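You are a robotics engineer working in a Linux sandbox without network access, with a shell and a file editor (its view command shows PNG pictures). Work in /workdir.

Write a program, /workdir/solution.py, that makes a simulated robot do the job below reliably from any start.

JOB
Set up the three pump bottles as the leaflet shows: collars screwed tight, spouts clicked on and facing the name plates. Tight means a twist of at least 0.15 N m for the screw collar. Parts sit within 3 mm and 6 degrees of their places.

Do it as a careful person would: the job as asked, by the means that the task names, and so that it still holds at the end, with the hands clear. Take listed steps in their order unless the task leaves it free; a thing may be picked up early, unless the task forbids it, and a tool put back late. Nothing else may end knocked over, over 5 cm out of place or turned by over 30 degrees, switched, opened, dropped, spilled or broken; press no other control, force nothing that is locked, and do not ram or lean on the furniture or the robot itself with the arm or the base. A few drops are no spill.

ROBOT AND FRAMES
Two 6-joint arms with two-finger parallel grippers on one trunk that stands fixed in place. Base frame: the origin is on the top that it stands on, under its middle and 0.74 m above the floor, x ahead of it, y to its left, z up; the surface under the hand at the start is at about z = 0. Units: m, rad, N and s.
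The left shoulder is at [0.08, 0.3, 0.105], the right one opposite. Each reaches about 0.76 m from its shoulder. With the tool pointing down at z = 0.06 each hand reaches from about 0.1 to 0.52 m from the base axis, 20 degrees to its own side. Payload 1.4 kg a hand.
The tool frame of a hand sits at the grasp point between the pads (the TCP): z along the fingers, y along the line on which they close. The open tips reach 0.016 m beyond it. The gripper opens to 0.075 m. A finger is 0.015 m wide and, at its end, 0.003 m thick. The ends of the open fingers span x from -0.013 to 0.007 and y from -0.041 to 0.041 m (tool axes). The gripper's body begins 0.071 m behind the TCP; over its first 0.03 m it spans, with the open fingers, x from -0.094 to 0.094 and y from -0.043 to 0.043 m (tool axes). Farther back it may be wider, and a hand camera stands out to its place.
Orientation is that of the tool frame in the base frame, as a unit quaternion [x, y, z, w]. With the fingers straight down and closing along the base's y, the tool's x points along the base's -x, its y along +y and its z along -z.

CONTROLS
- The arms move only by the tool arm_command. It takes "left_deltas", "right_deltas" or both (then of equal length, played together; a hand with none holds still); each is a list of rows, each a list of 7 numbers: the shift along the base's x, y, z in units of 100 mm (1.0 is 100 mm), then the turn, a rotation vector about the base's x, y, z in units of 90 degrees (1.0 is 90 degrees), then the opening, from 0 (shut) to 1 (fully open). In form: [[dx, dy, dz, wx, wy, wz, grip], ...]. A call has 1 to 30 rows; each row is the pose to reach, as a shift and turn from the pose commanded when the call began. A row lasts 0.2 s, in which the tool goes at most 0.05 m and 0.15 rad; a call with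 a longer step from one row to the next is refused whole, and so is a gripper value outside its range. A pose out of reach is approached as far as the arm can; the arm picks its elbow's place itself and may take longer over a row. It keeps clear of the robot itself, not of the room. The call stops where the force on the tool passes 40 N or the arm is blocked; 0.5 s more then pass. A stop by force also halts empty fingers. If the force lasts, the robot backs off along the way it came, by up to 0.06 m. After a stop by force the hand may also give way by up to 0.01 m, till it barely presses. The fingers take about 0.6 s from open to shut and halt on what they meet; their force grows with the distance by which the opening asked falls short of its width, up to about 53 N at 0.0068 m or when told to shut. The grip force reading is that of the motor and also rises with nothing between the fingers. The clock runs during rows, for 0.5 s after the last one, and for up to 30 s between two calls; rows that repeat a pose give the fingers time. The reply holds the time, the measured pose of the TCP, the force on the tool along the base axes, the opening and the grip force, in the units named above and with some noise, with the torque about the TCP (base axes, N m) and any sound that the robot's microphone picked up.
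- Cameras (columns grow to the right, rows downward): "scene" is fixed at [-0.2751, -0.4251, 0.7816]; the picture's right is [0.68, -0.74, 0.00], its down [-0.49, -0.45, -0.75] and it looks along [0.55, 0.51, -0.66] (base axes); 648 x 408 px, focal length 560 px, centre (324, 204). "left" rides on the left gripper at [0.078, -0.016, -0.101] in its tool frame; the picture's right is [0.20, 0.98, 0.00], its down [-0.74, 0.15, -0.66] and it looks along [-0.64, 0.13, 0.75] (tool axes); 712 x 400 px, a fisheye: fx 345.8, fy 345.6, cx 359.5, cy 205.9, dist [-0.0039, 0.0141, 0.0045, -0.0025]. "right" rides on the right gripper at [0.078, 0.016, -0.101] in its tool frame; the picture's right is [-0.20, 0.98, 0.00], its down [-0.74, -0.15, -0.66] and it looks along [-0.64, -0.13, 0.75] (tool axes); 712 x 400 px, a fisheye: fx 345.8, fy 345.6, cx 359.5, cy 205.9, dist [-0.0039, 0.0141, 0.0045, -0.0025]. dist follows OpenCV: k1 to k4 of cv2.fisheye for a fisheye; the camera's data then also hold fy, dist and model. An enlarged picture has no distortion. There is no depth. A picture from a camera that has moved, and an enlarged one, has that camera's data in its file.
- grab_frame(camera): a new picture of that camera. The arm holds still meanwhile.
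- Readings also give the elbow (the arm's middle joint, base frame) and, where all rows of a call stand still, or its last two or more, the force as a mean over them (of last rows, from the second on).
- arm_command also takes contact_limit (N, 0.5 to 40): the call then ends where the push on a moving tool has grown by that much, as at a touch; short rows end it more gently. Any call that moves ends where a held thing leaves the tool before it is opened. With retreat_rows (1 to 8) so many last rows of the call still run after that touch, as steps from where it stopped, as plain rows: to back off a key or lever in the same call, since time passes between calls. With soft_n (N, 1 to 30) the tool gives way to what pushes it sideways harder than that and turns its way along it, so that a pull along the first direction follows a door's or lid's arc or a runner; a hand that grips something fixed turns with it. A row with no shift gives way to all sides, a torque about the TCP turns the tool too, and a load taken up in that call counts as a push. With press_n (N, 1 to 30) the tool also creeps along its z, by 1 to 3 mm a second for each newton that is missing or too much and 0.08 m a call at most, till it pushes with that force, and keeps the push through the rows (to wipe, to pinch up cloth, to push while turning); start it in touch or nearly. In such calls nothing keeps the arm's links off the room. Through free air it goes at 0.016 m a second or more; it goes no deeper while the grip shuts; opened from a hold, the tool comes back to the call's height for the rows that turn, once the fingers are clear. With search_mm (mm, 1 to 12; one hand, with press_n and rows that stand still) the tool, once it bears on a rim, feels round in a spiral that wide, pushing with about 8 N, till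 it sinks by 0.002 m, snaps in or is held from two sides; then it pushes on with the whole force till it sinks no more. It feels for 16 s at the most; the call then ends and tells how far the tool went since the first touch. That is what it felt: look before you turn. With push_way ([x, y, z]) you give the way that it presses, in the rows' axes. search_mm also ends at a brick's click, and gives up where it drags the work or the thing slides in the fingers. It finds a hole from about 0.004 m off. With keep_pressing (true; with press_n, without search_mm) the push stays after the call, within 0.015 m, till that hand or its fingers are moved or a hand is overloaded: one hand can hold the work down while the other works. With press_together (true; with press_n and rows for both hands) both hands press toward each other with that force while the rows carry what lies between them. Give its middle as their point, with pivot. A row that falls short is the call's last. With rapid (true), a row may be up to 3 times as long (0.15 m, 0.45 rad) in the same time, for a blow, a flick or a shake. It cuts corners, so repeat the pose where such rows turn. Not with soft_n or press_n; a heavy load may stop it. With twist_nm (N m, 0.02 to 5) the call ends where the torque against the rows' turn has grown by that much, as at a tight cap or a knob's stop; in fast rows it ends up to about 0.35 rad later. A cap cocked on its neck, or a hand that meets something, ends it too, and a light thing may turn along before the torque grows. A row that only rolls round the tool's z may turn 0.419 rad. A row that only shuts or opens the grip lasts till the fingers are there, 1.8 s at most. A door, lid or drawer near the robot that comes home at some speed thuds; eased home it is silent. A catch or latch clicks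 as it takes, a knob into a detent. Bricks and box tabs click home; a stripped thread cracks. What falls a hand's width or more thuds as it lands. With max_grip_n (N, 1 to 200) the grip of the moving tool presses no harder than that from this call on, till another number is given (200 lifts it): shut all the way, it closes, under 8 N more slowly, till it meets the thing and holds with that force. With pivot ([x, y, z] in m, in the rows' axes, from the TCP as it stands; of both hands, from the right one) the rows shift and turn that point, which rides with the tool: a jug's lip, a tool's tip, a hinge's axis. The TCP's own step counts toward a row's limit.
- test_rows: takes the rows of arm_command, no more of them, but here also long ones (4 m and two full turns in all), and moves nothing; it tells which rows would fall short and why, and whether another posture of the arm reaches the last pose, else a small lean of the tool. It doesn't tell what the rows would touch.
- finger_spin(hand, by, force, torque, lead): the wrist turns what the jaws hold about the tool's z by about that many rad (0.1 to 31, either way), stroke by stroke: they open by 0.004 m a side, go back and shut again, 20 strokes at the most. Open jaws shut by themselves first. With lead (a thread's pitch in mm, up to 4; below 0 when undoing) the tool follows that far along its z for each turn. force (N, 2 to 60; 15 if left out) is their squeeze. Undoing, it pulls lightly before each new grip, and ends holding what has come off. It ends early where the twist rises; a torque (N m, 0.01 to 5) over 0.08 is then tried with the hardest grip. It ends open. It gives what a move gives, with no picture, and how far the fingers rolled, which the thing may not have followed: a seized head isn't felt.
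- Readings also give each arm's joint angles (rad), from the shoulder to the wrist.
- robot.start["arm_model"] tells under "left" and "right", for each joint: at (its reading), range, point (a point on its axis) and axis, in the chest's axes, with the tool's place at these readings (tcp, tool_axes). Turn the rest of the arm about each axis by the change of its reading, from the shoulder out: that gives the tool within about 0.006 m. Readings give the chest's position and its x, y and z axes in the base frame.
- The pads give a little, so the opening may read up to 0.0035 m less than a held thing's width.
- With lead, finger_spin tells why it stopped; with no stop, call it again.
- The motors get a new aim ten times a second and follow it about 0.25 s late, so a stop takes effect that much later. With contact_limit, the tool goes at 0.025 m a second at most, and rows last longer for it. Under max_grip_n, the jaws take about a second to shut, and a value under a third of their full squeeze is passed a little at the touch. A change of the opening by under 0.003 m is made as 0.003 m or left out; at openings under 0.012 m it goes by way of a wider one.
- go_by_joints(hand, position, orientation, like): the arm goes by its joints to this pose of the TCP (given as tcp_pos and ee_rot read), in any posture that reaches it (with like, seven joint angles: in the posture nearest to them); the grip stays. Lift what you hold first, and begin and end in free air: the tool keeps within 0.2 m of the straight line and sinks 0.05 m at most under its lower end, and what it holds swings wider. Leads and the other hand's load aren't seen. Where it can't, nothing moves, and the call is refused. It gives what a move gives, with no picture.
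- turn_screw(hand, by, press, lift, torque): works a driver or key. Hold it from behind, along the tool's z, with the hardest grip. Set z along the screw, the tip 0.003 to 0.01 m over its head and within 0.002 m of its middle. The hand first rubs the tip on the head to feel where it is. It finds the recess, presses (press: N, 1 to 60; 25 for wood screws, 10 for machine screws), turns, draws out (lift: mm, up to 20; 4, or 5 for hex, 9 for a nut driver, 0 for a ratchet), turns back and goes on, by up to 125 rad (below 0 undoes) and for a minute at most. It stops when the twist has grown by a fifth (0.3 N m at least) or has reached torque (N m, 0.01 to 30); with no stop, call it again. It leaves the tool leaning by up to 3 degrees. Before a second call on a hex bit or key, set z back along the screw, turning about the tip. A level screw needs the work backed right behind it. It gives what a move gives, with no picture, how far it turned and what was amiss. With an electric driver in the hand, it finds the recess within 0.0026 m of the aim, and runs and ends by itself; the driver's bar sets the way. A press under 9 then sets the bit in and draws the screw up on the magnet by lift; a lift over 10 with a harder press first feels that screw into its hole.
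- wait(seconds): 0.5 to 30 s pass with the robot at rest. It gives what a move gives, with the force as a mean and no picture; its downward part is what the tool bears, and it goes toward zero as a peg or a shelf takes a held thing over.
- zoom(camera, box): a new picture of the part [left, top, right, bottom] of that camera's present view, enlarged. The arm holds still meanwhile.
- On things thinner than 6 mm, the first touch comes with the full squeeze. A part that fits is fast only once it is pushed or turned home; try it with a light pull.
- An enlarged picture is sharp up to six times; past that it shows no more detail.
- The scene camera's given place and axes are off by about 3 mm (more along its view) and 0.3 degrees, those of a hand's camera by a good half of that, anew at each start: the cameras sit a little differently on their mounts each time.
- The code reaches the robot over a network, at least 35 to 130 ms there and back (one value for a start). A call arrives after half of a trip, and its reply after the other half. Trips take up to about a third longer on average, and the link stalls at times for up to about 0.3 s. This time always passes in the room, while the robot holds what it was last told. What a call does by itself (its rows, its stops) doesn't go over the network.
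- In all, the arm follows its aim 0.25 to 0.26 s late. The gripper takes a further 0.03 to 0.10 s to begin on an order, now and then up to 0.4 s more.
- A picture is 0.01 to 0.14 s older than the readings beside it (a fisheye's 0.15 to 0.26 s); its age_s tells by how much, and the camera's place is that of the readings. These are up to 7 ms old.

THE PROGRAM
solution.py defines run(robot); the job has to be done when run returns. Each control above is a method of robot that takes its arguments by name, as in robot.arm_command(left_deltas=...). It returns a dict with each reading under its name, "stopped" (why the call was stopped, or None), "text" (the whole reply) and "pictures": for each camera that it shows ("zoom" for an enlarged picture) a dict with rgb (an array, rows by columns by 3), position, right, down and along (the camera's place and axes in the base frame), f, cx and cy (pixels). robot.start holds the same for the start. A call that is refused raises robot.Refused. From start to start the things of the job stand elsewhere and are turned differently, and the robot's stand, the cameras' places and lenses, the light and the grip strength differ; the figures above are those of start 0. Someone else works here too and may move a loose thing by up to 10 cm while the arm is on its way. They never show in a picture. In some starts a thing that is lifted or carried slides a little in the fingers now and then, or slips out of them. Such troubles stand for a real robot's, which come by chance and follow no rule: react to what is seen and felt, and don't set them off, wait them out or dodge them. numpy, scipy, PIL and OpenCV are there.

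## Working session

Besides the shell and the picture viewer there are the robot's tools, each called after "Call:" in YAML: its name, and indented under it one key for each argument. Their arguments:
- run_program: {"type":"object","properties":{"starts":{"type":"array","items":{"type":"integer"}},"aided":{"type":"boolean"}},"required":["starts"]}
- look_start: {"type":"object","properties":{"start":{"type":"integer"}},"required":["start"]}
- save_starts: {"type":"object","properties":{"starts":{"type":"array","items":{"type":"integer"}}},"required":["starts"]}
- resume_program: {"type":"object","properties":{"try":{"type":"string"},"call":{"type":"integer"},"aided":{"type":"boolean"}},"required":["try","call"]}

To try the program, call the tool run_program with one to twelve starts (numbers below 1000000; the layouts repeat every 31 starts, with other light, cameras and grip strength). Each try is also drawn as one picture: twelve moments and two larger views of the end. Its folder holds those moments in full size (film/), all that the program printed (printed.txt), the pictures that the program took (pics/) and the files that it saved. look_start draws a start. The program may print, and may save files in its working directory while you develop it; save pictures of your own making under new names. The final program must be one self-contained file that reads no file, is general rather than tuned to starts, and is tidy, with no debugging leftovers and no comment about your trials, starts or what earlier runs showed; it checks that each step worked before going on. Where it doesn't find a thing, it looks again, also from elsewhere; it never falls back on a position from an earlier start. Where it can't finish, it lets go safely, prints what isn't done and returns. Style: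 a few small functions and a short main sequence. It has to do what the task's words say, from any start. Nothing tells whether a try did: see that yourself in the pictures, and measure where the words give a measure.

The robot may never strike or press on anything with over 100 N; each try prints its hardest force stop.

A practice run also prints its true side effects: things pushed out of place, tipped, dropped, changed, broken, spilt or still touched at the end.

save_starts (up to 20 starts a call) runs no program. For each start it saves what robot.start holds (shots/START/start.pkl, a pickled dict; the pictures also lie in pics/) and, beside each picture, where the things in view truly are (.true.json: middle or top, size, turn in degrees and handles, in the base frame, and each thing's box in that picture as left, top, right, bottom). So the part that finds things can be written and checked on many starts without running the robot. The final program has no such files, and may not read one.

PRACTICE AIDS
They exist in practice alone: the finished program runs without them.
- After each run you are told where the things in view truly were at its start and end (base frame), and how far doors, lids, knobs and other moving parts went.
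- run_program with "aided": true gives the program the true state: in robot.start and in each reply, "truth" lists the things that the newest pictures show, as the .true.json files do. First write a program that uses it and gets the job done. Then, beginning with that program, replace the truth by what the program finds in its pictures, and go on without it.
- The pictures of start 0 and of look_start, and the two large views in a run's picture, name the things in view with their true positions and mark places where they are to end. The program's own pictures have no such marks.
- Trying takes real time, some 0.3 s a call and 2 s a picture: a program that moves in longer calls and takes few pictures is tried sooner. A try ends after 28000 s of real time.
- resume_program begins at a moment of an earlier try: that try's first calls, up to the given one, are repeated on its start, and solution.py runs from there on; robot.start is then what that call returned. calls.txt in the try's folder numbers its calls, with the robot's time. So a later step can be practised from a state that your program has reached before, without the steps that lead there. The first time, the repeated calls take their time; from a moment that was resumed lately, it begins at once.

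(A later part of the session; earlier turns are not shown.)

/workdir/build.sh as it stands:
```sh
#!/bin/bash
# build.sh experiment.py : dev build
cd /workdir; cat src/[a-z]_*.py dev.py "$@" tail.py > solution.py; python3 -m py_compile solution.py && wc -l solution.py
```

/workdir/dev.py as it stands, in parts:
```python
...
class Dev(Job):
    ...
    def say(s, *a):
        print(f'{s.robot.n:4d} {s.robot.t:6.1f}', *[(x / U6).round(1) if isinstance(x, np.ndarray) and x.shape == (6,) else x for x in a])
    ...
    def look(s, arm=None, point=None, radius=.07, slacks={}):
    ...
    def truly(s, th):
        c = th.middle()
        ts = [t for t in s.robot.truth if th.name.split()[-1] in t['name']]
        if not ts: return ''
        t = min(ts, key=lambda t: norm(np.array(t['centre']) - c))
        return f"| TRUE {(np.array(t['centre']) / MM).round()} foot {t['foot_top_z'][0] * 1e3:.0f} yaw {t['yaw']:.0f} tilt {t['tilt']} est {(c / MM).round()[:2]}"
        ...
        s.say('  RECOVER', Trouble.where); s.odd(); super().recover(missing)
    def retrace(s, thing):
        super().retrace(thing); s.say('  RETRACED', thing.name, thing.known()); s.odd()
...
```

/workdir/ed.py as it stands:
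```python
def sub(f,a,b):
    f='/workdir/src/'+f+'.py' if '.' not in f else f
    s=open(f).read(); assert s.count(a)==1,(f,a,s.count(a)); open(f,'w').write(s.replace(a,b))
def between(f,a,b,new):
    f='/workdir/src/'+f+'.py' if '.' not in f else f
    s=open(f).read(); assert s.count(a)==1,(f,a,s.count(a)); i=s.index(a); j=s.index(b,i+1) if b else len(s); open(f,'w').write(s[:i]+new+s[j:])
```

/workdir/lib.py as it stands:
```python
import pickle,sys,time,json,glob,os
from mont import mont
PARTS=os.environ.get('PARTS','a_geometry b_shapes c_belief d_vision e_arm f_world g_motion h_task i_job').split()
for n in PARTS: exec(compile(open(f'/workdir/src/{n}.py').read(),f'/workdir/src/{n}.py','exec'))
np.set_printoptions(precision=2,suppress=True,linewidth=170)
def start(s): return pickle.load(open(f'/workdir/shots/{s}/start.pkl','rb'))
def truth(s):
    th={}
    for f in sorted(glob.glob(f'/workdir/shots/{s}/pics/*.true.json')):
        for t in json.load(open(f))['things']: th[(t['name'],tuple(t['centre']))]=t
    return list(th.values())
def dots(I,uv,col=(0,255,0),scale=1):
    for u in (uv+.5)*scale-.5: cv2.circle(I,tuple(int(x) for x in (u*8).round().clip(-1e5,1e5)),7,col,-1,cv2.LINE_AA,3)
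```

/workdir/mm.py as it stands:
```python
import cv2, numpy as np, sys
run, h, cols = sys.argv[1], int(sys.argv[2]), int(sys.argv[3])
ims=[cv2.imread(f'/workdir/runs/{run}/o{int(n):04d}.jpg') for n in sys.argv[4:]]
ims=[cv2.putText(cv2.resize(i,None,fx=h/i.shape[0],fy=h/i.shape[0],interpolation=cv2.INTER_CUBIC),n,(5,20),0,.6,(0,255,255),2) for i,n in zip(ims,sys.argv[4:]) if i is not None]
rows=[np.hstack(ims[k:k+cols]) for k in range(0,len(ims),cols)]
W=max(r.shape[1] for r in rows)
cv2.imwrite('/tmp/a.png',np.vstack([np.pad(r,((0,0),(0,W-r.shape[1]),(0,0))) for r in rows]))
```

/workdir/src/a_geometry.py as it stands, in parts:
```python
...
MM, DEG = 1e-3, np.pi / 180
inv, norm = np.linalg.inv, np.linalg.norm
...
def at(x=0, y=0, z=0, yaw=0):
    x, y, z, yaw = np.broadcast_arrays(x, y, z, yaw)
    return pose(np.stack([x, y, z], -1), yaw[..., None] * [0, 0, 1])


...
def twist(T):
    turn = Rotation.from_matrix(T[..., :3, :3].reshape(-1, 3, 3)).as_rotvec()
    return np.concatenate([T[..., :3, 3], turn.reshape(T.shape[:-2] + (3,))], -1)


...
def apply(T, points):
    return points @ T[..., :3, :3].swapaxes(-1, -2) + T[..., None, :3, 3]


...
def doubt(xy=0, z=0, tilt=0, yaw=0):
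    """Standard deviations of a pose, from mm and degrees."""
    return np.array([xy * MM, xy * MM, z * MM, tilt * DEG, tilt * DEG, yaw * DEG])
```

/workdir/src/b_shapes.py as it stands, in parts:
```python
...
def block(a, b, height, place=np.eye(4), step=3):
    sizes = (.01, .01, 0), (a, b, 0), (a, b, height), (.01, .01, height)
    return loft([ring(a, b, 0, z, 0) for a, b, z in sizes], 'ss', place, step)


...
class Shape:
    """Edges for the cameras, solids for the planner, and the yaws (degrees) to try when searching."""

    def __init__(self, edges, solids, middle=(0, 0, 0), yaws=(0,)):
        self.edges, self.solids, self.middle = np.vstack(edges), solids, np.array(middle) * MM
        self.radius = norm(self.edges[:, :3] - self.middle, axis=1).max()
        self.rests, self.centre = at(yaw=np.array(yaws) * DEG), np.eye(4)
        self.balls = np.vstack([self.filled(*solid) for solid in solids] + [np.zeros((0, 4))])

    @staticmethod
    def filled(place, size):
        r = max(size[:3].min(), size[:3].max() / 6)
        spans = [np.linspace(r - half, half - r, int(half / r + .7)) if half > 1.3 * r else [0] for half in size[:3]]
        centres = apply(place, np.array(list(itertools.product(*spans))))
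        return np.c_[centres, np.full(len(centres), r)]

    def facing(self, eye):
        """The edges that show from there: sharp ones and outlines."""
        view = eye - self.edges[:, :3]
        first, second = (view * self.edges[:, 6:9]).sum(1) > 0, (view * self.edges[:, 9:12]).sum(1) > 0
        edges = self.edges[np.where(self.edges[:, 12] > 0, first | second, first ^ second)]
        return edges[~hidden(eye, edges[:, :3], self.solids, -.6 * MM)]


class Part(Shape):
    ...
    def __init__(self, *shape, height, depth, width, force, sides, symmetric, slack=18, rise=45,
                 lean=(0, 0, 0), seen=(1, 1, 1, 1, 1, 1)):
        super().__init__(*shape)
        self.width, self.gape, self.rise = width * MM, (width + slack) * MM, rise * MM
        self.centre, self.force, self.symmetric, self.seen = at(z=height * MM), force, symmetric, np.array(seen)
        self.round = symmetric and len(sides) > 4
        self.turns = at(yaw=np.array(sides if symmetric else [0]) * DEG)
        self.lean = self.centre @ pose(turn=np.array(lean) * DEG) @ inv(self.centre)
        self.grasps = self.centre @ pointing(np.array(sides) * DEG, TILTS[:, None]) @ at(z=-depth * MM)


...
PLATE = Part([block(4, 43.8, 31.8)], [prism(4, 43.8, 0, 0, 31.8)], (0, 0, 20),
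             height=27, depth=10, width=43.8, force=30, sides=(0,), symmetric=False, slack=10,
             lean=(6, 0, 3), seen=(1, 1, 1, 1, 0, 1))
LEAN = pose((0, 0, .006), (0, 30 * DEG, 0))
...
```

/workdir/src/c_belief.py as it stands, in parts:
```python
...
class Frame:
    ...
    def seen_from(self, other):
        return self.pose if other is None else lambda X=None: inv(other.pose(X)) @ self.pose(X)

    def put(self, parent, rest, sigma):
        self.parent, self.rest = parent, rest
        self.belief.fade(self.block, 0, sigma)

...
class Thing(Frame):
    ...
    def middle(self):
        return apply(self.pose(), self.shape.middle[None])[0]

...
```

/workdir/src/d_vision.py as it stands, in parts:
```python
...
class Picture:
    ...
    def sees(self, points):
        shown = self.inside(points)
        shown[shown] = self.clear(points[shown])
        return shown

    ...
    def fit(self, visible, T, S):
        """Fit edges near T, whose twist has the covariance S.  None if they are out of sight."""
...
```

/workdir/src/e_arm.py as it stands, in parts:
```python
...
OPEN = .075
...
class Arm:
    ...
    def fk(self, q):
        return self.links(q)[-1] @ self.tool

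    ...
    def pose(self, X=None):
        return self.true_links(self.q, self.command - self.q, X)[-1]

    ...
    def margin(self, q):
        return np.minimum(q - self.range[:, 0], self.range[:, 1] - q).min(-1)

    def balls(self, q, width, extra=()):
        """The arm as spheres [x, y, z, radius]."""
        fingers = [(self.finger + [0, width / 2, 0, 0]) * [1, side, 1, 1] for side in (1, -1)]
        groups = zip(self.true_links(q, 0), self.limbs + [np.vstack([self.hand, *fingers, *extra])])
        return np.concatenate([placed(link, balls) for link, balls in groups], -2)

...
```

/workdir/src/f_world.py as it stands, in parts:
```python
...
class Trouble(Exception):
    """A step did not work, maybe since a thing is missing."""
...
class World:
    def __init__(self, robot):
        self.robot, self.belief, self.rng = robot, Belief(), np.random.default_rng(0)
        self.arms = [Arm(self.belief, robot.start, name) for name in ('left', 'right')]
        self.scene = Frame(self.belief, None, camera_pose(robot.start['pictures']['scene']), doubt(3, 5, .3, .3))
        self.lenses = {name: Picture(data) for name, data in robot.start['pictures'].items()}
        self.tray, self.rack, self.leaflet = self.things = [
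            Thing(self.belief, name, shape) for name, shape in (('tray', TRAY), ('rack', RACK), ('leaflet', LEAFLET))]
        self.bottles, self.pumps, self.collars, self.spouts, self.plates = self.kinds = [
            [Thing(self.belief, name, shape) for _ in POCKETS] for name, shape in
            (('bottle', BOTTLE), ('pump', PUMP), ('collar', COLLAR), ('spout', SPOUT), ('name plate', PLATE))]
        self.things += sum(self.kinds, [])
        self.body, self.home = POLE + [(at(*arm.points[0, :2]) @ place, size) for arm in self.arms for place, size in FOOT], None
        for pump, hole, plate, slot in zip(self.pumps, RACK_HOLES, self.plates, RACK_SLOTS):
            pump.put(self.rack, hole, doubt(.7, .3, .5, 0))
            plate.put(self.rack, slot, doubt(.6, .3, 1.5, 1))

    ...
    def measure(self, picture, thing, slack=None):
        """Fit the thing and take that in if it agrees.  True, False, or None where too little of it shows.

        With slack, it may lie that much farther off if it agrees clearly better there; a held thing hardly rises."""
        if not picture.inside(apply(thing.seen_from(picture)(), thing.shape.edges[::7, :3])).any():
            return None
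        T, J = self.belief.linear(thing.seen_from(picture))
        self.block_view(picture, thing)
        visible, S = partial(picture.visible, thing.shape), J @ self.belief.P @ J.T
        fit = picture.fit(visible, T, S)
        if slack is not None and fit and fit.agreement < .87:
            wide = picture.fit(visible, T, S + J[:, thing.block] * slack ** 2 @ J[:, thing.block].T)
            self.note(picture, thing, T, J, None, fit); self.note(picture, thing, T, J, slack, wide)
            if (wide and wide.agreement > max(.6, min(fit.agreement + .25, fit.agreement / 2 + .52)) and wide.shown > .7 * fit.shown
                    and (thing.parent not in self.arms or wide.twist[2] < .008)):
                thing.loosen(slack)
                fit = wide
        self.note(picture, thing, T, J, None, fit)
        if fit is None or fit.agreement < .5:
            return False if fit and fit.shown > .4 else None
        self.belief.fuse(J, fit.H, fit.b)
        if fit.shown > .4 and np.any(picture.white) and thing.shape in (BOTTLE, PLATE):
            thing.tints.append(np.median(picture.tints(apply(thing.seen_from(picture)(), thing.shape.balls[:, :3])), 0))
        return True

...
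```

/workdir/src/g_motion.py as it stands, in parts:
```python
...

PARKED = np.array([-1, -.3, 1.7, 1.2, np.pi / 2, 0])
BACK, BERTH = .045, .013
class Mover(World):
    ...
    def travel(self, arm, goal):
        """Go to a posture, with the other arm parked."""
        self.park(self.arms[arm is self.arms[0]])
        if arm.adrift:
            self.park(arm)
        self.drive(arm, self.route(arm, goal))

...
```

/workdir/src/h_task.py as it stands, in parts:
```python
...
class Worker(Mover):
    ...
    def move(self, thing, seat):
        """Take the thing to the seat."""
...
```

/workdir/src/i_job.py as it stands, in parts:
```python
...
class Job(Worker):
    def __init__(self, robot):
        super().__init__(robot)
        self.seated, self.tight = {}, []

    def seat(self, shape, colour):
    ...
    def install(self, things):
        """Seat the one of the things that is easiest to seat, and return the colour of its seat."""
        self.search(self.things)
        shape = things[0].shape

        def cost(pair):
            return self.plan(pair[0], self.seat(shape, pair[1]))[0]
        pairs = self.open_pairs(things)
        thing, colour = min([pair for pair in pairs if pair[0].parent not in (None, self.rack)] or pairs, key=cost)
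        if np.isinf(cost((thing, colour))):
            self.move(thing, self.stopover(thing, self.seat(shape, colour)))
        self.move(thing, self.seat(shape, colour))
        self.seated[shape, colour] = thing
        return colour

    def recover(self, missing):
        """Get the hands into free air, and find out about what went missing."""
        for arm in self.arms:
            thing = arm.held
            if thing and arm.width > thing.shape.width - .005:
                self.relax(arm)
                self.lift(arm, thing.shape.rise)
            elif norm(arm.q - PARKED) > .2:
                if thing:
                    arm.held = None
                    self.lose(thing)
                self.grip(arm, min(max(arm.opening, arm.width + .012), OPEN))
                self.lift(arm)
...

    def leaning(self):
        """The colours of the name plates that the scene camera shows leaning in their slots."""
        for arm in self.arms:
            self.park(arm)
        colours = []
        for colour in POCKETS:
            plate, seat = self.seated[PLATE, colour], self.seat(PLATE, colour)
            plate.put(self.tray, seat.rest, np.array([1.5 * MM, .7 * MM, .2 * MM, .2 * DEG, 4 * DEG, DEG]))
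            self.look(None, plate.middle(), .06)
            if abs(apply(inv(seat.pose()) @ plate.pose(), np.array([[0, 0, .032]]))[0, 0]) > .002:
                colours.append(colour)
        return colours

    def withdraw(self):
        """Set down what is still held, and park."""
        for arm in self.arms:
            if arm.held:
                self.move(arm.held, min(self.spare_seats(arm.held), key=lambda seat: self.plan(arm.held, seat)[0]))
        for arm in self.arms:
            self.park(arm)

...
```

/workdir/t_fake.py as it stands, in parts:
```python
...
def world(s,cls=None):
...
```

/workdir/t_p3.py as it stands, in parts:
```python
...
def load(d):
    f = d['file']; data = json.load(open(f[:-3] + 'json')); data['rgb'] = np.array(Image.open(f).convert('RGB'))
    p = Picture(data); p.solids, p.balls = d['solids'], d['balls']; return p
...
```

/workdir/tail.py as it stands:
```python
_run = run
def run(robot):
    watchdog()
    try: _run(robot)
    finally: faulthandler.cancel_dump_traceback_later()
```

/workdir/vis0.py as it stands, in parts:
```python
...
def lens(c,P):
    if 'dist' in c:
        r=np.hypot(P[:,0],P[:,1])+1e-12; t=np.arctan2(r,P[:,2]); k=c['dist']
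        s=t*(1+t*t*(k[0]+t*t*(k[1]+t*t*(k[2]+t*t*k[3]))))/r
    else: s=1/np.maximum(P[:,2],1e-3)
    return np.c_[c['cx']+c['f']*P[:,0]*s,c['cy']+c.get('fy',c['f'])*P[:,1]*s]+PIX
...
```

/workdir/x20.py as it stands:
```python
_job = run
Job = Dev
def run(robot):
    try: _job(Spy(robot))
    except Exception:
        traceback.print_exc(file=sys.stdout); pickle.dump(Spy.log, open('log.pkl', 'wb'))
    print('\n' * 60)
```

View /tmp/a.png

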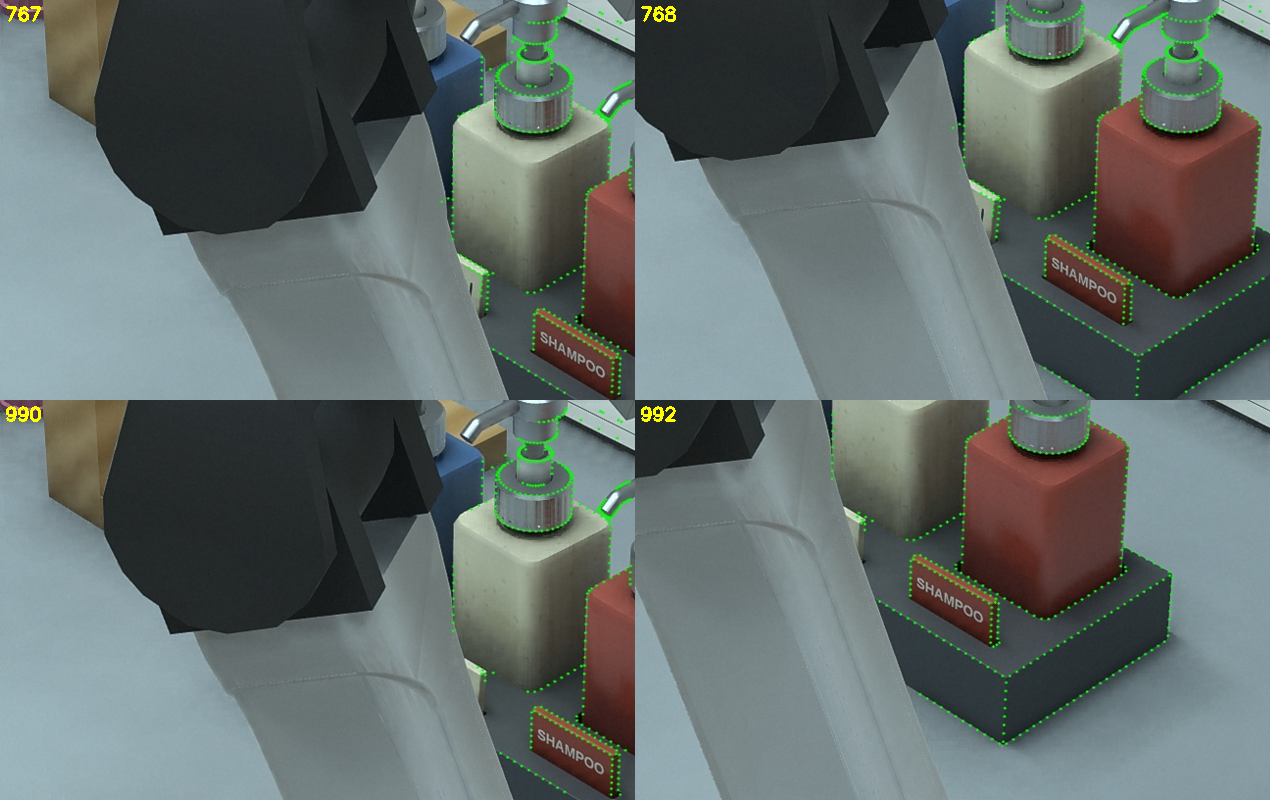

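```bash
cd /workdir && awk '$1>=867 && $1<=880' runs/034_start2/printed.txt | sed 's/  */ /g; s/ tr[0-9]*?\? / /g; s/ \(bo\|pu\|co\|sp\)[0-9]*[?!]\?//g' | cut -c1-150; echo; awk '$1>=928 && $1<=950' runs/034_start2/printed.txt | sed 's/  */ /g; s/ \(bo\|pu\|co\|sp\)[0-9]*[?!]\?//g' | cut -c1-150; echo;  awk '$1>=650 && $1<=665' runs/033_start2/printed.txt | sed 's/  */ /g; s/ \(bo\|pu\|co\|sp\)[0-9]*[?!]\?//g' | cut -c1-150; python3 mm.py 034_start2 400 3 873 875 935 947 950 952
```

```text
 867 look s z na98
 867 1585.3 LEAN red True [ 0.5 0.6 0. -0. -0.8 -0.1] top 0.0 | TRUE [ 303. -113. 38.] foot 22 yaw -90 tilt 0 est [ 302. -115.]
 867 1585.3 STEP install
 867 1585.3 PICK name plate [302. 35. 22.] left tilt 47 cpu 41
 869 look l w [ 0.3 0.2 -0.2 -0.1 0.1 0.2] fi88 fi96 ra96 na100 na75 ~na87 na75 na94
 870 look l z [-0. -0.1 0.1 0. 0. -0. ] fi100 fi100 ra89 na89 na98
 872 look l w [ 0.2 0.5 -0. -0.1 0.1 0. ] fi88 fi96 ra92 na83 na83 ~na87 na83 na85
 873 1599.6 clasp [-0.2 0.5 -0.5 0.2 -0.3 0. ] w 44.5
 875 1602.0 SLID name plate [-0.2 0.3 -0. 0.3 -7.8 1.5] | TRUE [301. 37. 81.] foot 65 yaw -91 tilt 1 est [301. 36.]
 875 look l z [-0. -0.3 -0. 0.1 0.1 -0. ] fi90 fi100 ra90 na85 na80 ~na95 na95
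 875 1602.0 RECOVER ['<module>:75', 'run:1675', 'insist:1464', 'move:1314']
 877 look l z [-0.1 -0.2 0.1 0. 0. 0. ] fi89 fi100 ra91 na90 na97
 879 look l w [ 0.5 0.5 -0.1 -0.1 0. 0. ] fi86 fi94 ra74 ~ra76 ra74 na93
 880 look l z [0.1 0. 0.1 0.1 0.1 0. ] fi92 fi99 ra76 na100

 928 look l w [-0.1 -0. -0.7 0. 0. 0.1] tr80 fi88 fi92 tr94 ra96 na98 na76 ~na88 na76 na92
 928 1680.5 SITS name plate [ 0.4 -0.4 0.1 -0.2 0.1 -0.3] | TRUE [303. 35. 38.] foot 22 yaw -91 tilt 0 est [303. 34.]
 928 1680.5 CHECKPOINT 928
 928 1680.5 STEP install
 928 1680.5 PICK name plate [305. -41. 22.] left tilt 47 cpu 63
 930 look l w [-0.1 0.3 0.9 -0.2 0. 0. ] tr81 fi87 fi94 tr89 ra90 na70 ~na80 na70 na85 na81
 931 look l z [-0.1 -0.1 0. -0. 0.1 -0. ] fi98 fi93 tr95 ra95 na85 na97 na100
 933 look l w [ 0.4 -0.1 -0.3 0. -0. 0.1] tr78 fi88 fi96 tr95 ra96 na77 ~na91 na77 na100 na89
 934 1691.0 clasp [ 0.8 -0.8 -0.9 0.2 -0.2 -0.3] w 44.2
 936 look l z [-0.1 0.3 0.3 -0. 0.1 -0. ] fi92 fi99 tr98 ra96 na97 na100 na83
 938 look l w [-0.1 0.2 0. -0. 0. 0.1] tr77 fi86 fi95 tr96 ra96 na90 na88 na75
 939 look l z [ 0.2 -0.1 0. -0. 0. -0. ] fi91 fi98 tr84 ra100 na97 na98 na95
 941 look s z tr95 na96
 942 look l z [-0.1 -0.2 -0. -0. -0. 0. ] fi91 fi99 tr98 ra96 na96 na96 na91
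 947 look l z [ 0.3 -0.2 -0.4 0.1 0. -0. ] fi92 fi99 tr99 ra100 na93 na98 na91
 947 1708.8 lined [0. 0.] [-0.3 -0.8 3. -0.3 0. 0.9] | TRUE [303. -40. 52.] foot 36 yaw -90 tilt 4 est [302. -41.]
 950 look l z [-0.2 0.1 0.4 -0. 0. 0. ] fi91 fi99 tr97 ra100 na87 ~na91 na87 na89 na91
 950 1714.4 entered [-0.3 0.5 -4.4 0.4 0.3 1.1] | TRUE [303. -39. 45.] foot 29 yaw -90 tilt 5 est [302. -40.]

 650 look l w [ 0.5 0.2 0.4 -0. -0.1 0. ] tr76? fi86 fi97 ra76 na84 na96
 650 1238.5 SITSout [-0.6 0. -0.4 -0. -0.5 0.3] | TRUE [339. -39. 149.] foot 138 yaw -90 tilt 0 est [353. -40.]
 650 1238.5 CHECKPOINT 650
 650 1238.5 STEP install
 650 1238.5 PICK name plate [344. 140. 8.] left tilt 42 cpu 238
 652 look l w [ 1.4 -1.8 -0.9 0.2 -0. 0.2] tr82 fi88 fi93 tr85 ra78 na79 na92 na100
 653 look l z [-0.1 -0.1 0.1 0.1 0.1 0. ] fi100 fi96 tr71 ra66 na85 na100 na98
 655 look l w [-0.5 1.1 0.6 -0.1 -0.1 -0.1] tr80 fi87 fi94 tr89 ra77 na58 ~na70 na58 na95 na97
 657 look l w [ 0.1 0.2 -0. -0. -0. -0. ] tr78 fi88 fi94 tr93 ra81 na51 ~na75 na51 na98 na97
 658 1252.5 clasp [ 0.3 -0.1 0.5 0.6 -0. 0.2] w 43.8
 660 1255.0 SLID name plate [ 1.4 0.4 1. 0.6 6.1 -0.6] | TRUE [346. 143. 68.] foot 51 yaw -90 tilt 13 est [342. 141.]
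 660 look l z [ 0.2 -0.8 -0.5 0.1 0. 0. ] fi91 fi94 tr77 ra44! na95 na29?
 662 look l w [-0.2 0.6 0.5 0.2 -0.1 0.3] tr71 fi85 fi96 tr98 ra81 na74 na79
 663 look l z [ 0.1 -0.2 0. -0. 0. -0. ] fi91 fi98 tr83 ra100 na94 na64
 665 look s z tr96[ WARN:0@0.008] global loadsave.cpp:275 findDecoder imread_('/workdir/runs/034_start2/o0873.jpg'): can't open/read file: check file path/integrity
[ WARN:0@0.011] global loadsave.cpp:275 findDecoder imread_('/workdir/runs/034_start2/o0935.jpg'): can't open/read file: check file path/integrity
```

View /tmp/a.png

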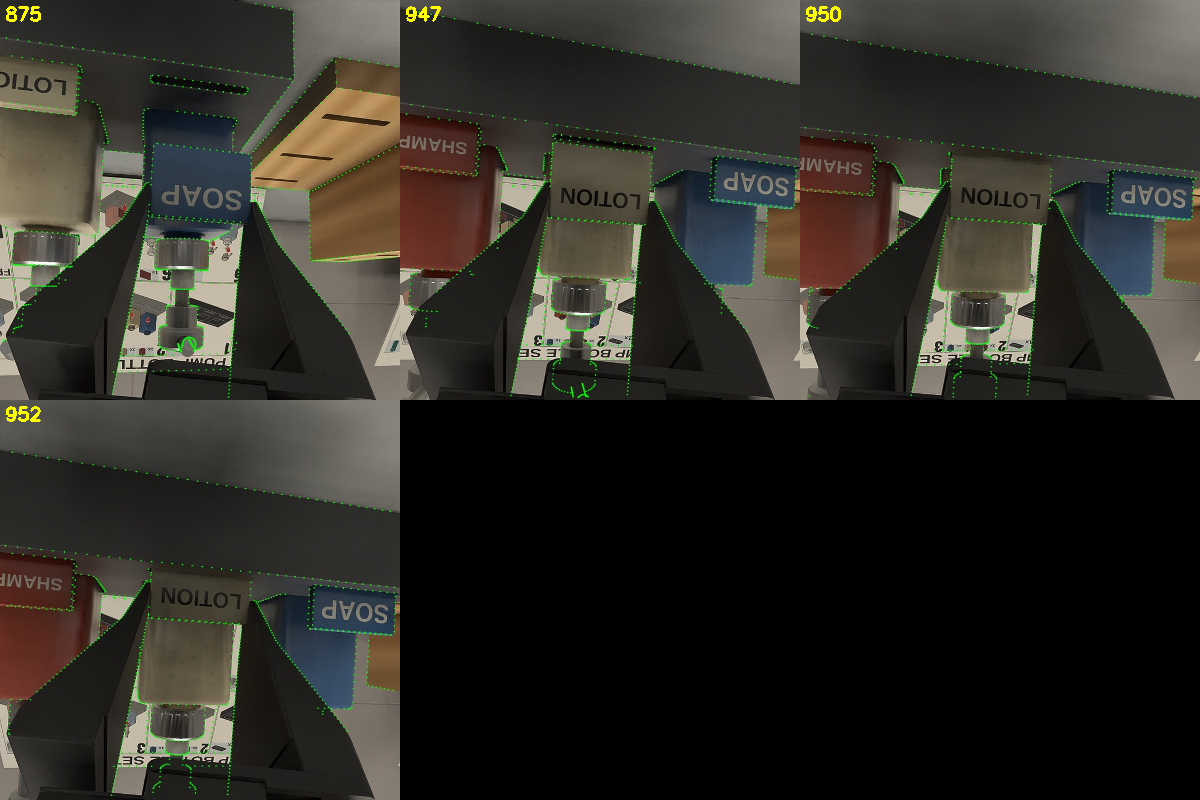

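```bash
cd /workdir && python3 - <<'E'
from t_fake import *
W = world(0); a = W.arms[1]; lens, view = W.lenses['scene'], inv(W.scene.pose())
for q in PARKED, PARKED + [-.3, .8, -.8, 0, 0, 0], PARKED + [-.4, .8, -.9, 0, 0, 0], PARKED + [0, .8, -.8, 0, 0, 0],  PARKED + [-.5, .6, -.6, 0, 0, 0]:
    B = a.balls(q, OPEN); lens.block(view, [], B)
    print(q.round(2), a.fk(q)[:3, 3].round(3), 'margin', a.margin(q).round(2), 'low', (B[12:, 2] - B[12:, 3]).min().round(3))
    for x in .25, .3, .35:
        print('   ', x, ''.join('.' if lens.sees(apply(view, np.array([[x, y, .045]])))[0] else '#' for y in np.arange(-.48, .22, .02)))
print([tuple((np.array(t['centre'][:2])*1e3).round().astype(int).tolist()) for s in range(20) for t in truth(s) if 'caddy' in t['name']][:24])
E
```

```text
[-1.   -0.3   1.7   1.2   1.57  0.  ] [ 0.2  -0.52  0.23] margin 0.34 low 0.214
    0.25 #####........###########...........
    0.3 ##...........###########...........
    0.35 #..####.....############...........
[-1.3   0.5   0.9   1.2   1.57  0.  ] [ 0.18 -0.75  0.21] margin 0.34 low 0.193
    0.25 ########...........................
    0.3 #######............................
    0.35 #######............................
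[-1.4   0.5   0.8   1.2   1.57  0.  ] [ 0.14 -0.77  0.24] margin 0.34 low 0.226
    0.25 ########...........................
    0.3 #######............................
    0.35 #######............................
[-1.    0.5   0.9   1.2   1.57  0.  ] [ 0.31 -0.69  0.21] margin 0.34 low 0.193
    0.25 ##########.........................
    0.3 #########..........................
    0.35 ########...........................
[-1.5   0.3   1.1   1.2   1.57  0.  ] [ 0.09 -0.71  0.23] margin 0.34 low 0.214
    0.25 ##########.........................
    0.3 ###########........................
    0.35 ###########........................
[]
```

```bash
cd /workdir && ls runs/034_start2/film | head -20; python3 - <<'E'
import pickle, glob, numpy as np
seen = {}
for f in glob.glob('/workdir/runs/03[2-4]*/log.pkl'):
    for n, name, k, r in pickle.load(open(f, 'rb')):
        for t in r.get('truth', []):
            if t['centre'][1] < -.45: seen[f.split('/')[3][4:], t['name']] = (np.round(t['centre'], 2).tolist(), t['foot_top_z'][1])
for k in sorted(seen):
    if seen[k][1] > .06 : print(k, seen[k])
print(len(seen))
E
```

```text
00_0s.png
01_61s.png
02_107s.png
03_174s.png
04_287s.png
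05_398s.png
06_620s.png
07_816s.png
08_1010s.png
09_1253s.png
10_1465s.png
11_1784s.png
('start8', 'folded pink t-shirt') ([0.25, -0.69, 0.05], 0.062)
21
```

View /workdir/runs/034_start2/film.png

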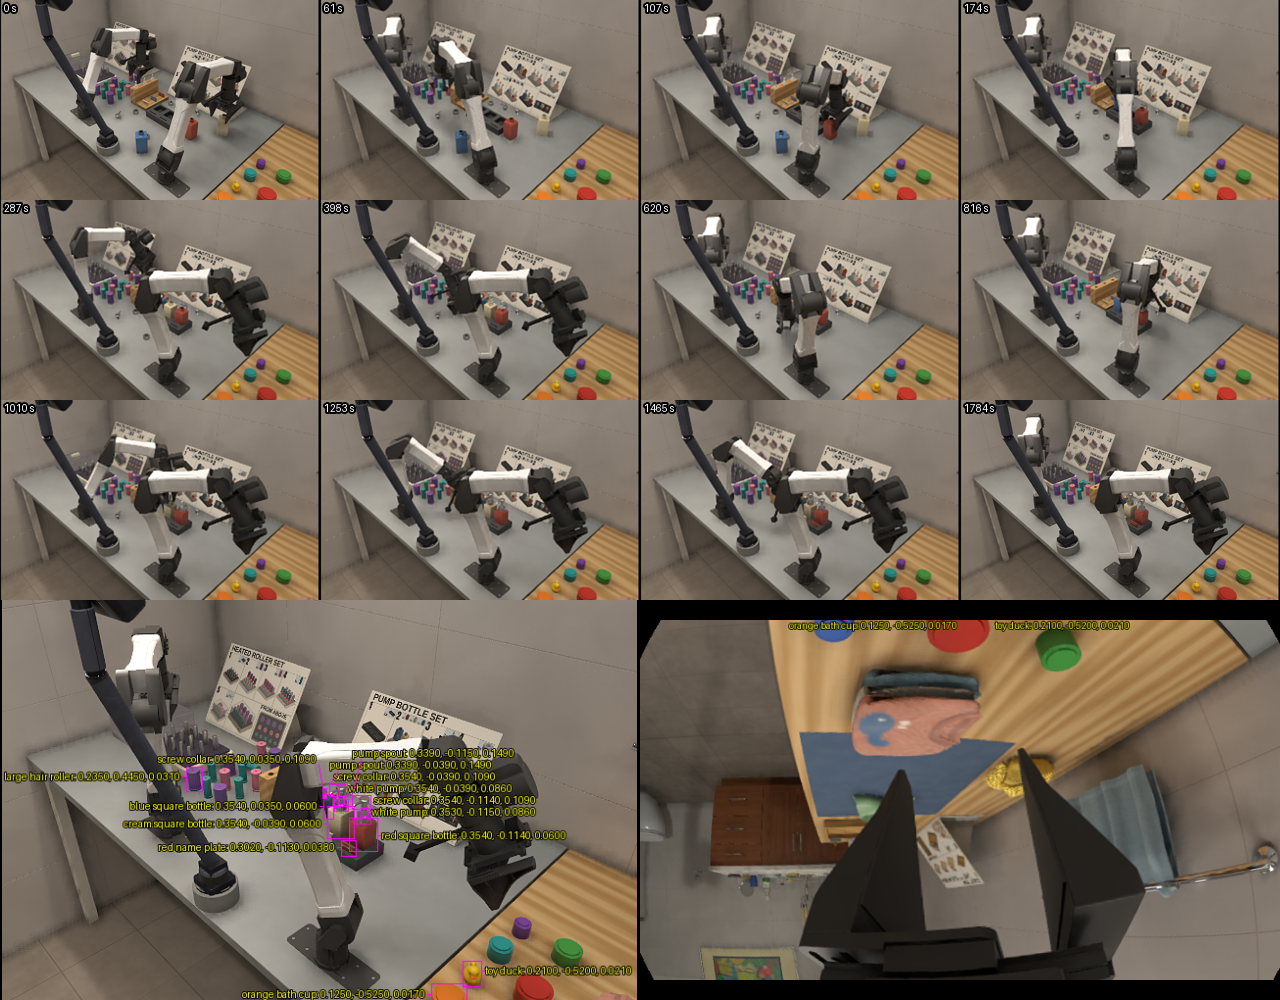

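```bash
cd /workdir && cat > /tmp/e3.py <<'E'
import sys; sys.path.insert(0, '/workdir')
from ed import *
between('i_job', "    def leaning(self):", "    def withdraw(self):", "")
sub('i_job', """        self.move(thing, self.seat(shape, colour))
        self.seated[shape, colour] = thing
        return colour
""", '''        self.move(thing, self.seat(shape, colour))
        if shape is PLATE and self.lean(thing, self.seat(shape, colour)) > (1.6 + .3 * self.redone[colour]) * MM:
            self.redone[colour] += 1
            raise Trouble('the name plate leans')
        self.seated[shape, colour] = thing
        return colour

    def lean(self, plate, seat):
        """How far the plate's top is off its slot's middle.  The right arm may hide it from the scene camera."""
        plate.put(self.tray, seat.rest, np.array([1.5 * MM, .7 * MM, .2 * MM, .2 * DEG, 4 * DEG, DEG]))
        for posture in SWUNG_OUT, PARKED:
            self.travel(self.arms[1], posture)
            self.look(None, plate.middle(), .06)
        plate.put(self.tray, plate.seen_from(self.tray)(), doubt(.5, .3, .3, 1))
        return abs((inv(seat.rest) @ plate.rest @ at(z=.032))[0, 3])
''')
sub('i_job', "self.seated, self.tight = {}, []", "self.seated, self.tight, self.redone = {}, [], collections.Counter()")
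sub('g_motion', "PARKED = np.array([-1, -.3, 1.7, 1.2, np.pi / 2, 0])", "PARKED, SWUNG_OUT = np.array([[-1, -.3, 1.7, 1.2, np.pi / 2, 0], [-1.4, .5, .8, 1.2, np.pi / 2, 0]])")
sub('f_world', "plate.put(self.rack, slot, doubt(.6, .3, 1.5, 1))", "plate.put(self.rack, slot, doubt(.6, .3, .3, 1))")
sub('f_world', """        if slack is not None and fit and fit.agreement < .87:
""", """        if slack is not None and fit and fit.agreement < .87:
            slack = slack * (thing.shape.seen if fit.agreement > .62 else 1)
""")
sub('b_shapes', """to try when searching.\"\"\"

""", """to try when searching.\"\"\"
    seen = 1

""")
sub('b_shapes', "lean=(0, 0, 0), seen=(1, 1, 1, 1, 1, 1)):", "lean=(0, 0, 0), seen=1):")
sub('dev.py', "    def retrace(s, thing):", """    def lean(s, plate, seat):
        r = super().lean(plate, seat); s.say('  LEAN', round(r / MM, 1), twist(inv(seat.rest) @ plate.rest), s.truly(plate)); return r
    def retrace(s, thing):""")
E
python3 /tmp/e3.py && ./build.sh x20.py && cat > t_moved.py <<'E'
import pickle, glob, sys, numpy as np
for f in sorted(glob.glob(f'/workdir/runs/{sys.argv[1]}*/log.pkl')):
    seen, out = {}, []
    for n, name, k, r in pickle.load(open(f, 'rb')):
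        if name not in ('zoom', 'grab_frame'): continue
        for t in r.get('truth', []):
            if not any(k in t['name'] for k in ('square bottle', 'collar', 'pump spout', 'caddy', 'rack')) or abs(t['foot_top_z'][0]) > .003: continue
            c = np.array(t['centre'][:2]); L = seen.setdefault(t['name'], [])
            if all(np.linalg.norm(c - o) > .006 for o in L):
                L.append(c)
                if len(L) > (1 if t['name'].split()[-1] not in ('collar', 'spout') else 3): out.append(f"{n}:{t['name']}{(c*1e3).round().astype(int).tolist()}t{t['tilt']}")
    print(f.split('/')[3], *out[:8])
E
python3 t_moved.py 03; python3 t_moved.py 02
```

```text
1673 solution.py
030_start0
030_start1 307:bottle caddy[332, -39]t0 329:screw collar[197, -93]t0 329:bottle caddy[312, -29]t0 347:screw collar[188, -87]t0 370:screw collar[178, -83]t0 370:bottle caddy[305, -23]t0 399:bottle caddy[300, -18]t0 421:pump spout[155, -15]t0
030_start2 325:bottle caddy[331, -38]t0
030_start3 927:bottle caddy[339, -133]t0
032_start1 403:screw collar[144, -108]t0
032_start3 583:pump spout[208, -299]t1
033_start0
033_start2
033_start4 578:pump spout[165, -204]t1
033_start5
033_start8 549:pump spout[176, -158]t1
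033_start9 554:pump spout[135, 10]t0 612:pump spout[136, 120]t1
034_start2
028_start0
028_start2
029_start0
029_start2
```

```bash
cd /workdir && cp -r src old/src_035
```

```text
(no output)
```

Call:
run_program:
  starts: [0,6,7,10,11,12,13,14,15,16,17,19]
  aided: true

```text
start 0: the program ran to its end; ended at 1461 s after 493 calls; force stops 0; side effects: none; picture: runs/035_start0/film.png
truly, at the start (base frame, m): blue square bottle middle [0.226, 0.111, 0.052], turned 122.0 degrees; white pump middle [0.383, 0.303, 0.072], turned 75.0 degrees; blue name plate middle [0.305, 0.249, 0.024], turned -105.0 degrees; cream square bottle middle [0.247, -0.179, 0.052], turned -118.0 degrees; white pump middle [0.323, 0.319, 0.072], turned 75.0 degrees; cream name plate middle [0.245, 0.265, 0.024], turned -105.0 degrees; red square bottle middle [0.455, -0.064, 0.052], turned -16.0 degrees; white pump middle [0.263, 0.335, 0.072], turned 76.0 degrees; red name plate middle [0.365, 0.234, 0.024], turned -105.0 degrees; screw collar middle [0.171, 0.042, 0.008], turned 179.0 degrees; pump spout middle [0.474, 0.039, 0.011], turned 159.0 degrees; screw collar middle [0.557, 0.34, 0.008], turned -139.0 degrees; pump spout middle [0.22, -0.024, 0.011], turned 119.0 degrees; pump spout middle [0.349, -0.209, 0.011], turned 90.0 degrees; drying rack middle [0.312, 0.278, 0.049], turned 75.0 degrees; medium hair roller middle [0.363, 0.411, 0.031], turned 90.0 degrees
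truly, at the end (base frame, m): blue square bottle middle [0.43, 0.164, 0.042], turned 126.0 degrees; white pump middle [0.383, 0.303, 0.072], turned 75.0 degrees; blue name plate middle [0.305, 0.249, 0.024], turned -105.0 degrees; cream square bottle middle [0.247, -0.179, 0.052], turned -118.0 degrees; white pump middle [0.323, 0.319, 0.072], turned 75.0 degrees; cream name plate middle [0.245, 0.265, 0.024], turned -105.0 degrees; red square bottle middle [0.455, -0.064, 0.052], turned -16.0 degrees; white pump middle [0.263, 0.335, 0.072], turned 76.0 degrees; red name plate middle [0.365, 0.234, 0.024], turned -105.0 degrees; screw collar middle [0.171, 0.042, 0.008], turned 179.0 degrees; pump spout middle [0.474, 0.039, 0.011], turned 159.0 degrees; screw collar middle [0.557, 0.34, 0.008], turned -139.0 degrees; pump spout middle [0.22, -0.024, 0.011], turned 119.0 degrees; pump spout middle [0.349, -0.209, 0.011], turned 90.0 degrees; large hair roller middle [0.235, 0.545, 0.031], turned 90.0 degrees; small hair roller middle [0.235, 0.478, 0.031], turned 90.0 degrees
0.] []
 466 1369.2 identify [231. -64.  60.] []
 468   look r w [-0.2 -0.2 -0.1  0.  -0.  -0. ] tr84 fi89 fi89 tr88 ra86 ~ra87 ra86 pu76 pu80 co79 co97 co87 na87 na79 na83
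 469 1379.7 identify [450. 366.  60.] []
 472   look l w [-0.1 -0.2  0.   0.1  0.1 -0. ] tr92? fi89 fi97 ra100 pu88
 475   look r w [ 0.1  0.1 -0.5 -0.  -0.1  0. ] tr81 fi100 fi89 tr91 ra98 bo70 pu61 pu71 co78 co94 sp78 na81 na91 na74
 476 1408.0 identify [445. 367.  60.] []
 477 1408.0 identify [416. 195.  60.] []
 478 1408.0 identify [516.  58.  60.] []
 480   look r w [-0.2 -0.2  0.   0.   0.   0.1] tr83 fi88 fi89 tr91 ra96 pu68 pu47? pu66 co81 co90 sp100 na83 na98 na79
 481 1418.3 identify [442. 329.  60.] []
 483   look r w [-0.9  0.6  0.4 -0.1  0.  -0.2] tr82 fi94 fi89 tr93 ra59 ~ra59 ra59 bo91 pu70 pu73 co92 co93 co91 sp87 na36? na83
 484 1427.0 identify [268. -75.  60.] []
 485 1427.0 identify [486.  98.  60.] []
 487   look r w [ 0.3  0.2 -0.3 -0.1  0.   0.2] tr78 fi93 fi77 tr93 ra91 bo79 bo100 pu77 pu57 pu27! co87 sp85 sp69 sp80 na92 na92 na75
 488 1436.8 identify [ 267. -247.   60.] []
 491   look l w [-1.5  0.5  0.3 -0.1 -0.  -0.1] tr90? fi90 fi99 ra94 pu85 pu89 co94
Trouble: found no bottle
Giving up: found no bottle
 491 1453.8 STEP withdraw
 492 1461.1 CHECKPOINT 492
Not done: bottle (blue), bottle (cream), bottle (red), pump (blue), pump (cream), pump (red), collar (blue), collar (cream), collar (red), spout (blue), spout (cream), spout (red), name plate (blue), name plate (cream), name plate (red), tightening (blue), tightening (cream), tightening (red)
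FINAL blue square bottle [430. 164.  42.] foot -5 yaw 126 tilt 110
FINAL white pump [383. 303.  72.] foot 10 yaw 75 tilt 0
FINAL blue name plate [305. 249.  24.] foot 8 yaw -105 tilt 0
FINAL cream square bottle [ 247. -179.   52.] foot 0 yaw -118 tilt 0
FINAL white pump [323. 319.  72.] foot 10 yaw 75 tilt 0
FINAL cream name plate [245. 265.  24.] foot 8 yaw -105 tilt 0
FINAL red square bottle [455. -64.  52.] foot 0 yaw -16 tilt 0
FINAL white pump [263. 335.  72.] foot 10 yaw 76 tilt 0
FINAL red name plate [365. 234.  24.] foot 8 yaw -105 tilt 0
FINAL screw collar [171.  42.   8.] foot 0 yaw 179 tilt 0
FINAL pump spout [474.  39.  11.] foot 0 yaw 159 tilt 0
FINAL screw collar [557. 340.   8.] foot 0 yaw -139 tilt 0
FINAL pump spout [220. -24.  11.] foot 0 yaw 119 tilt 0
FINAL pump spout [ 349. -209.   11.] foot 0 yaw 90 tilt 0
 493 1461.1 END cpu 657 real 2490

start 6: the program ran to its end; ended at 1358 s after 738 calls; force stops 0; side effects: none; picture: runs/035_start6/film.png
truly, at the start (base frame, m): blue square bottle middle [0.247, -0.003, 0.052], turned -2.0 degrees; white pump middle [0.399, 0.329, 0.072], turned 84.0 degrees; blue name plate middle [0.329, 0.264, 0.024], turned -96.0 degrees; cream square bottle middle [0.166, -0.147, 0.052], turned -39.0 degrees; white pump middle [0.337, 0.336, 0.072], turned 84.0 degrees; cream name plate middle [0.268, 0.271, 0.024], turned -96.0 degrees; red square bottle middle [0.455, 0.035, 0.052], turned -34.0 degrees; white pump middle [0.276, 0.343, 0.072], turned 84.0 degrees; red name plate middle [0.391, 0.258, 0.024], turned -96.0 degrees; screw collar middle [0.434, 0.127, 0.008], turned 124.0 degrees; pump spout middle [0.179, 0.102, 0.011], turned 115.0 degrees; screw collar middle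 [0.249, 0.085, 0.008], turned -26.0 degrees; pump spout middle [0.453, -0.103, 0.011], turned 4.0 degrees; screw collar middle [0.177, 0.274, 0.008], turned 107.0 degrees; pump spout middle [0.341, -0.173, 0.011], turned 73.0 degrees; drying rack middle [0.333, 0.294, 0.049], turned 84.0 degrees
truly, at the end (base frame, m): blue square bottle middle [0.354, 0.135, 0.06], turned -92.0 degrees; white pump middle [0.354, -0.015, 0.086], turned 45.0 degrees; blue name plate middle [0.303, 0.134, 0.038], turned -91.0 degrees; cream square bottle middle [0.354, 0.06, 0.06], turned -92.0 degrees; white pump middle [0.354, 0.06, 0.086], turned 56.0 degrees; cream name plate middle [0.303, 0.059, 0.038], turned -90.0 degrees; red square bottle middle [0.354, -0.015, 0.06], turned -92.0 degrees; white pump middle [0.354, 0.134, 0.086], turned 91.0 degrees; red name plate middle [0.303, -0.016, 0.038], turned -90.0 degrees; screw collar middle [0.354, -0.015, 0.109], turned -118.0 degrees; pump spout middle [0.34, 0.134, 0.149], turned -90.0 degrees; screw collar middle [0.354, 0.06, 0.109], turned -59.0 degrees; pump spout middle [0.34, -0.015, 0.149], turned -90.0 degrees; screw collar middle [0.354, 0.135, 0.109], turned -95.0 degrees; pump spout middle [0.34, 0.06, 0.149], turned -92.0 degrees; large hair roller middle [0.235, 0.545, 0.031], turned 90.0 degrees
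0.  -0.1 -0.   0.   0.   0. ] fi91 fi100 tr91 bo50 bo60 bo58 pu61 pu7? co60 co82 co72 sp26! na93 na92 na100
 723   look s z  tr98 bo90 pu21? co94 co58 sp90 na100 na96
 724   look l z [ 0.3 -0.1 -0.   0.   0.   0.1] fi89 fi99 tr94 bo70 bo83 bo61 pu52 co36! co77 sp20! na92 na58 na97
 724 1332.7   lined [0. 0.] [ 0.8 -0.6  5.6  0.1 -0.   0.8] | TRUE [304.  59.  55.] foot 39 yaw -89 tilt 2 est [301.  61.]
 726   look l z [ 0.1 -0.2 -0.4  0.  -0.1  0.1] fi89 fi98 tr93 bo79 bo63 bo79 pu66 co67 co93 sp19? na92 na84 na94
 726 1336.2   entered [ 0.1  0.5 -6.8  1.4  1.   1.1] | TRUE [304.  60.  43.] foot 26 yaw -89 tilt 4 est [301.  61.]
 728   look l z [ 0.3  0.1  0.  -0.  -0.   0.1] fi91 fi98 tr91 bo77 bo61 bo67 pu52 co94 sp0? na94 na90 na97
 728 1339.0   lowered [-0.2 -0.2  0.6  0.3  0.1  0.1] lag [ 0.3 -1.1  1.1 -1.4 -0.9 -0.7] F [ 2. -6.  1.] w 43.7
 732   look l w [ 0.  -0.4 -0.4  0.  -0.  -0.1] tr76 fi86 fi92 tr98 ra92 bo61 bo76 bo80 pu87 pu27? co85 co69 co90 sp69 sp0? na65 ~na65 na65 na84 na89
 732 1345.1   SITS name plate [-1.  -0.8  0.6  0.2  0.1  0.1] | TRUE [303.  59.  38.] foot 22 yaw -90 tilt 0 est [300.  60.]
 735   look s z  tr100 bo92 bo95 pu32? co85 co70 sp93 na96 na81 na100
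 737   look s z  tr99 bo92 bo95 pu29? co92 co67 sp94 na94 na84 na100
 737 1357.4   LEAN 0.3 [ 0.4 -0.7 -0.   0.  -1.1  0.2] | TRUE [303.  59.  38.] foot 22 yaw -90 tilt 0 est [301.  61.]
 737 1357.4 CHECKPOINT 737
 737 1357.4 STEP withdraw
 737 1357.4 CHECKPOINT 737
The three pump bottles are set up.
FINAL blue square bottle [354. 135.  60.] foot 8 yaw -92 tilt 0
FINAL white pump [354. -15.  86.] foot 24 yaw 45 tilt 0
FINAL blue name plate [303. 134.  38.] foot 22 yaw -91 tilt 0
FINAL cream square bottle [354.  60.  60.] foot 8 yaw -92 tilt 0
FINAL white pump [354.  60.  86.] foot 24 yaw 56 tilt 0
FINAL cream name plate [303.  59.  38.] foot 22 yaw -90 tilt 0
FINAL red square bottle [354. -15.  60.] foot 8 yaw -92 tilt 0
FINAL white pump [354. 134.  86.] foot 24 yaw 91 tilt 0
FINAL red name plate [303. -16.  38.] foot 22 yaw -90 tilt 0
FINAL screw collar [354. -15. 109.] foot 100 yaw -118 tilt 0
FINAL pump spout [340. 134. 149.] foot 138 yaw -90 tilt 0
FINAL screw collar [354.  60. 109.] foot 100 yaw -59 tilt 0
FINAL pump spout [340. -15. 149.] foot 138 yaw -90 tilt 0
FINAL screw collar [354. 135. 109.] foot 100 yaw -95 tilt 0
FINAL pump spout [340.  60. 149.] foot 138 yaw -92 tilt 0
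 738 1357.4 END cpu 344 real 2844

start 7: the program ran to its end; ended at 1271 s after 407 calls; force stops 0; side effects: none; picture: runs/035_start7/film.png
truly, at the start (base frame, m): blue square bottle middle [0.175, -0.174, 0.052], turned 12.0 degrees; white pump middle [0.42, 0.214, 0.072], turned 93.0 degrees; blue name plate middle [0.361, 0.139, 0.024], turned -87.0 degrees; cream square bottle middle [0.451, -0.023, 0.052], turned 163.0 degrees; white pump middle [0.358, 0.211, 0.072], turned 93.0 degrees; cream name plate middle [0.299, 0.136, 0.024], turned -87.0 degrees; red square bottle middle [0.289, -0.33, 0.052], turned 94.0 degrees; white pump middle [0.296, 0.208, 0.072], turned 93.0 degrees; red name plate middle [0.423, 0.142, 0.024], turned -87.0 degrees; screw collar middle [0.131, -0.015, 0.008], turned 103.0 degrees; pump spout middle [0.158, 0.184, 0.011], turned 120.0 degrees; screw collar middle [0.127, 0.062, 0.008], turned -85.0 degrees; pump spout middle [0.235, -0.08, 0.011], turned 124.0 degrees; screw collar middle [0.487, 0.118, 0.008], turned -75.0 degrees; pump spout middle [0.352, -0.238, 0.011], turned 23.0 degrees; medium hair roller middle [0.363, 0.311, 0.031], turned 90.0 degrees
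truly, at the end (base frame, m): blue square bottle middle [0.175, -0.174, 0.052], turned 12.0 degrees; white pump middle [0.42, 0.214, 0.072], turned 93.0 degrees; blue name plate middle [0.361, 0.139, 0.024], turned -87.0 degrees; cream square bottle middle [0.451, -0.023, 0.052], turned 163.0 degrees; white pump middle [0.358, 0.211, 0.072], turned 93.0 degrees; cream name plate middle [0.299, 0.136, 0.024], turned -87.0 degrees; red square bottle middle [0.407, -0.298, 0.025], turned 82.0 degrees; white pump middle [0.296, 0.208, 0.072], turned 93.0 degrees; red name plate middle [0.423, 0.142, 0.024], turned -87.0 degrees; screw collar middle [0.131, -0.015, 0.008], turned 103.0 degrees; pump spout middle [0.158, 0.184, 0.011], turned 120.0 degrees; screw collar middle [0.127, 0.062, 0.008], turned -85.0 degrees; pump spout middle [0.235, -0.08, 0.011], turned 124.0 degrees; screw collar middle [0.487, 0.118, 0.008], turned -75.0 degrees; pump spout middle [0.353, -0.237, 0.011], turned 30.0 degrees; large hair roller middle [0.235, 0.445, 0.031], turned 90.0 degrees
p65 na87 na75 na68
 384 1195.9 identify [ 136. -275.   60.] []
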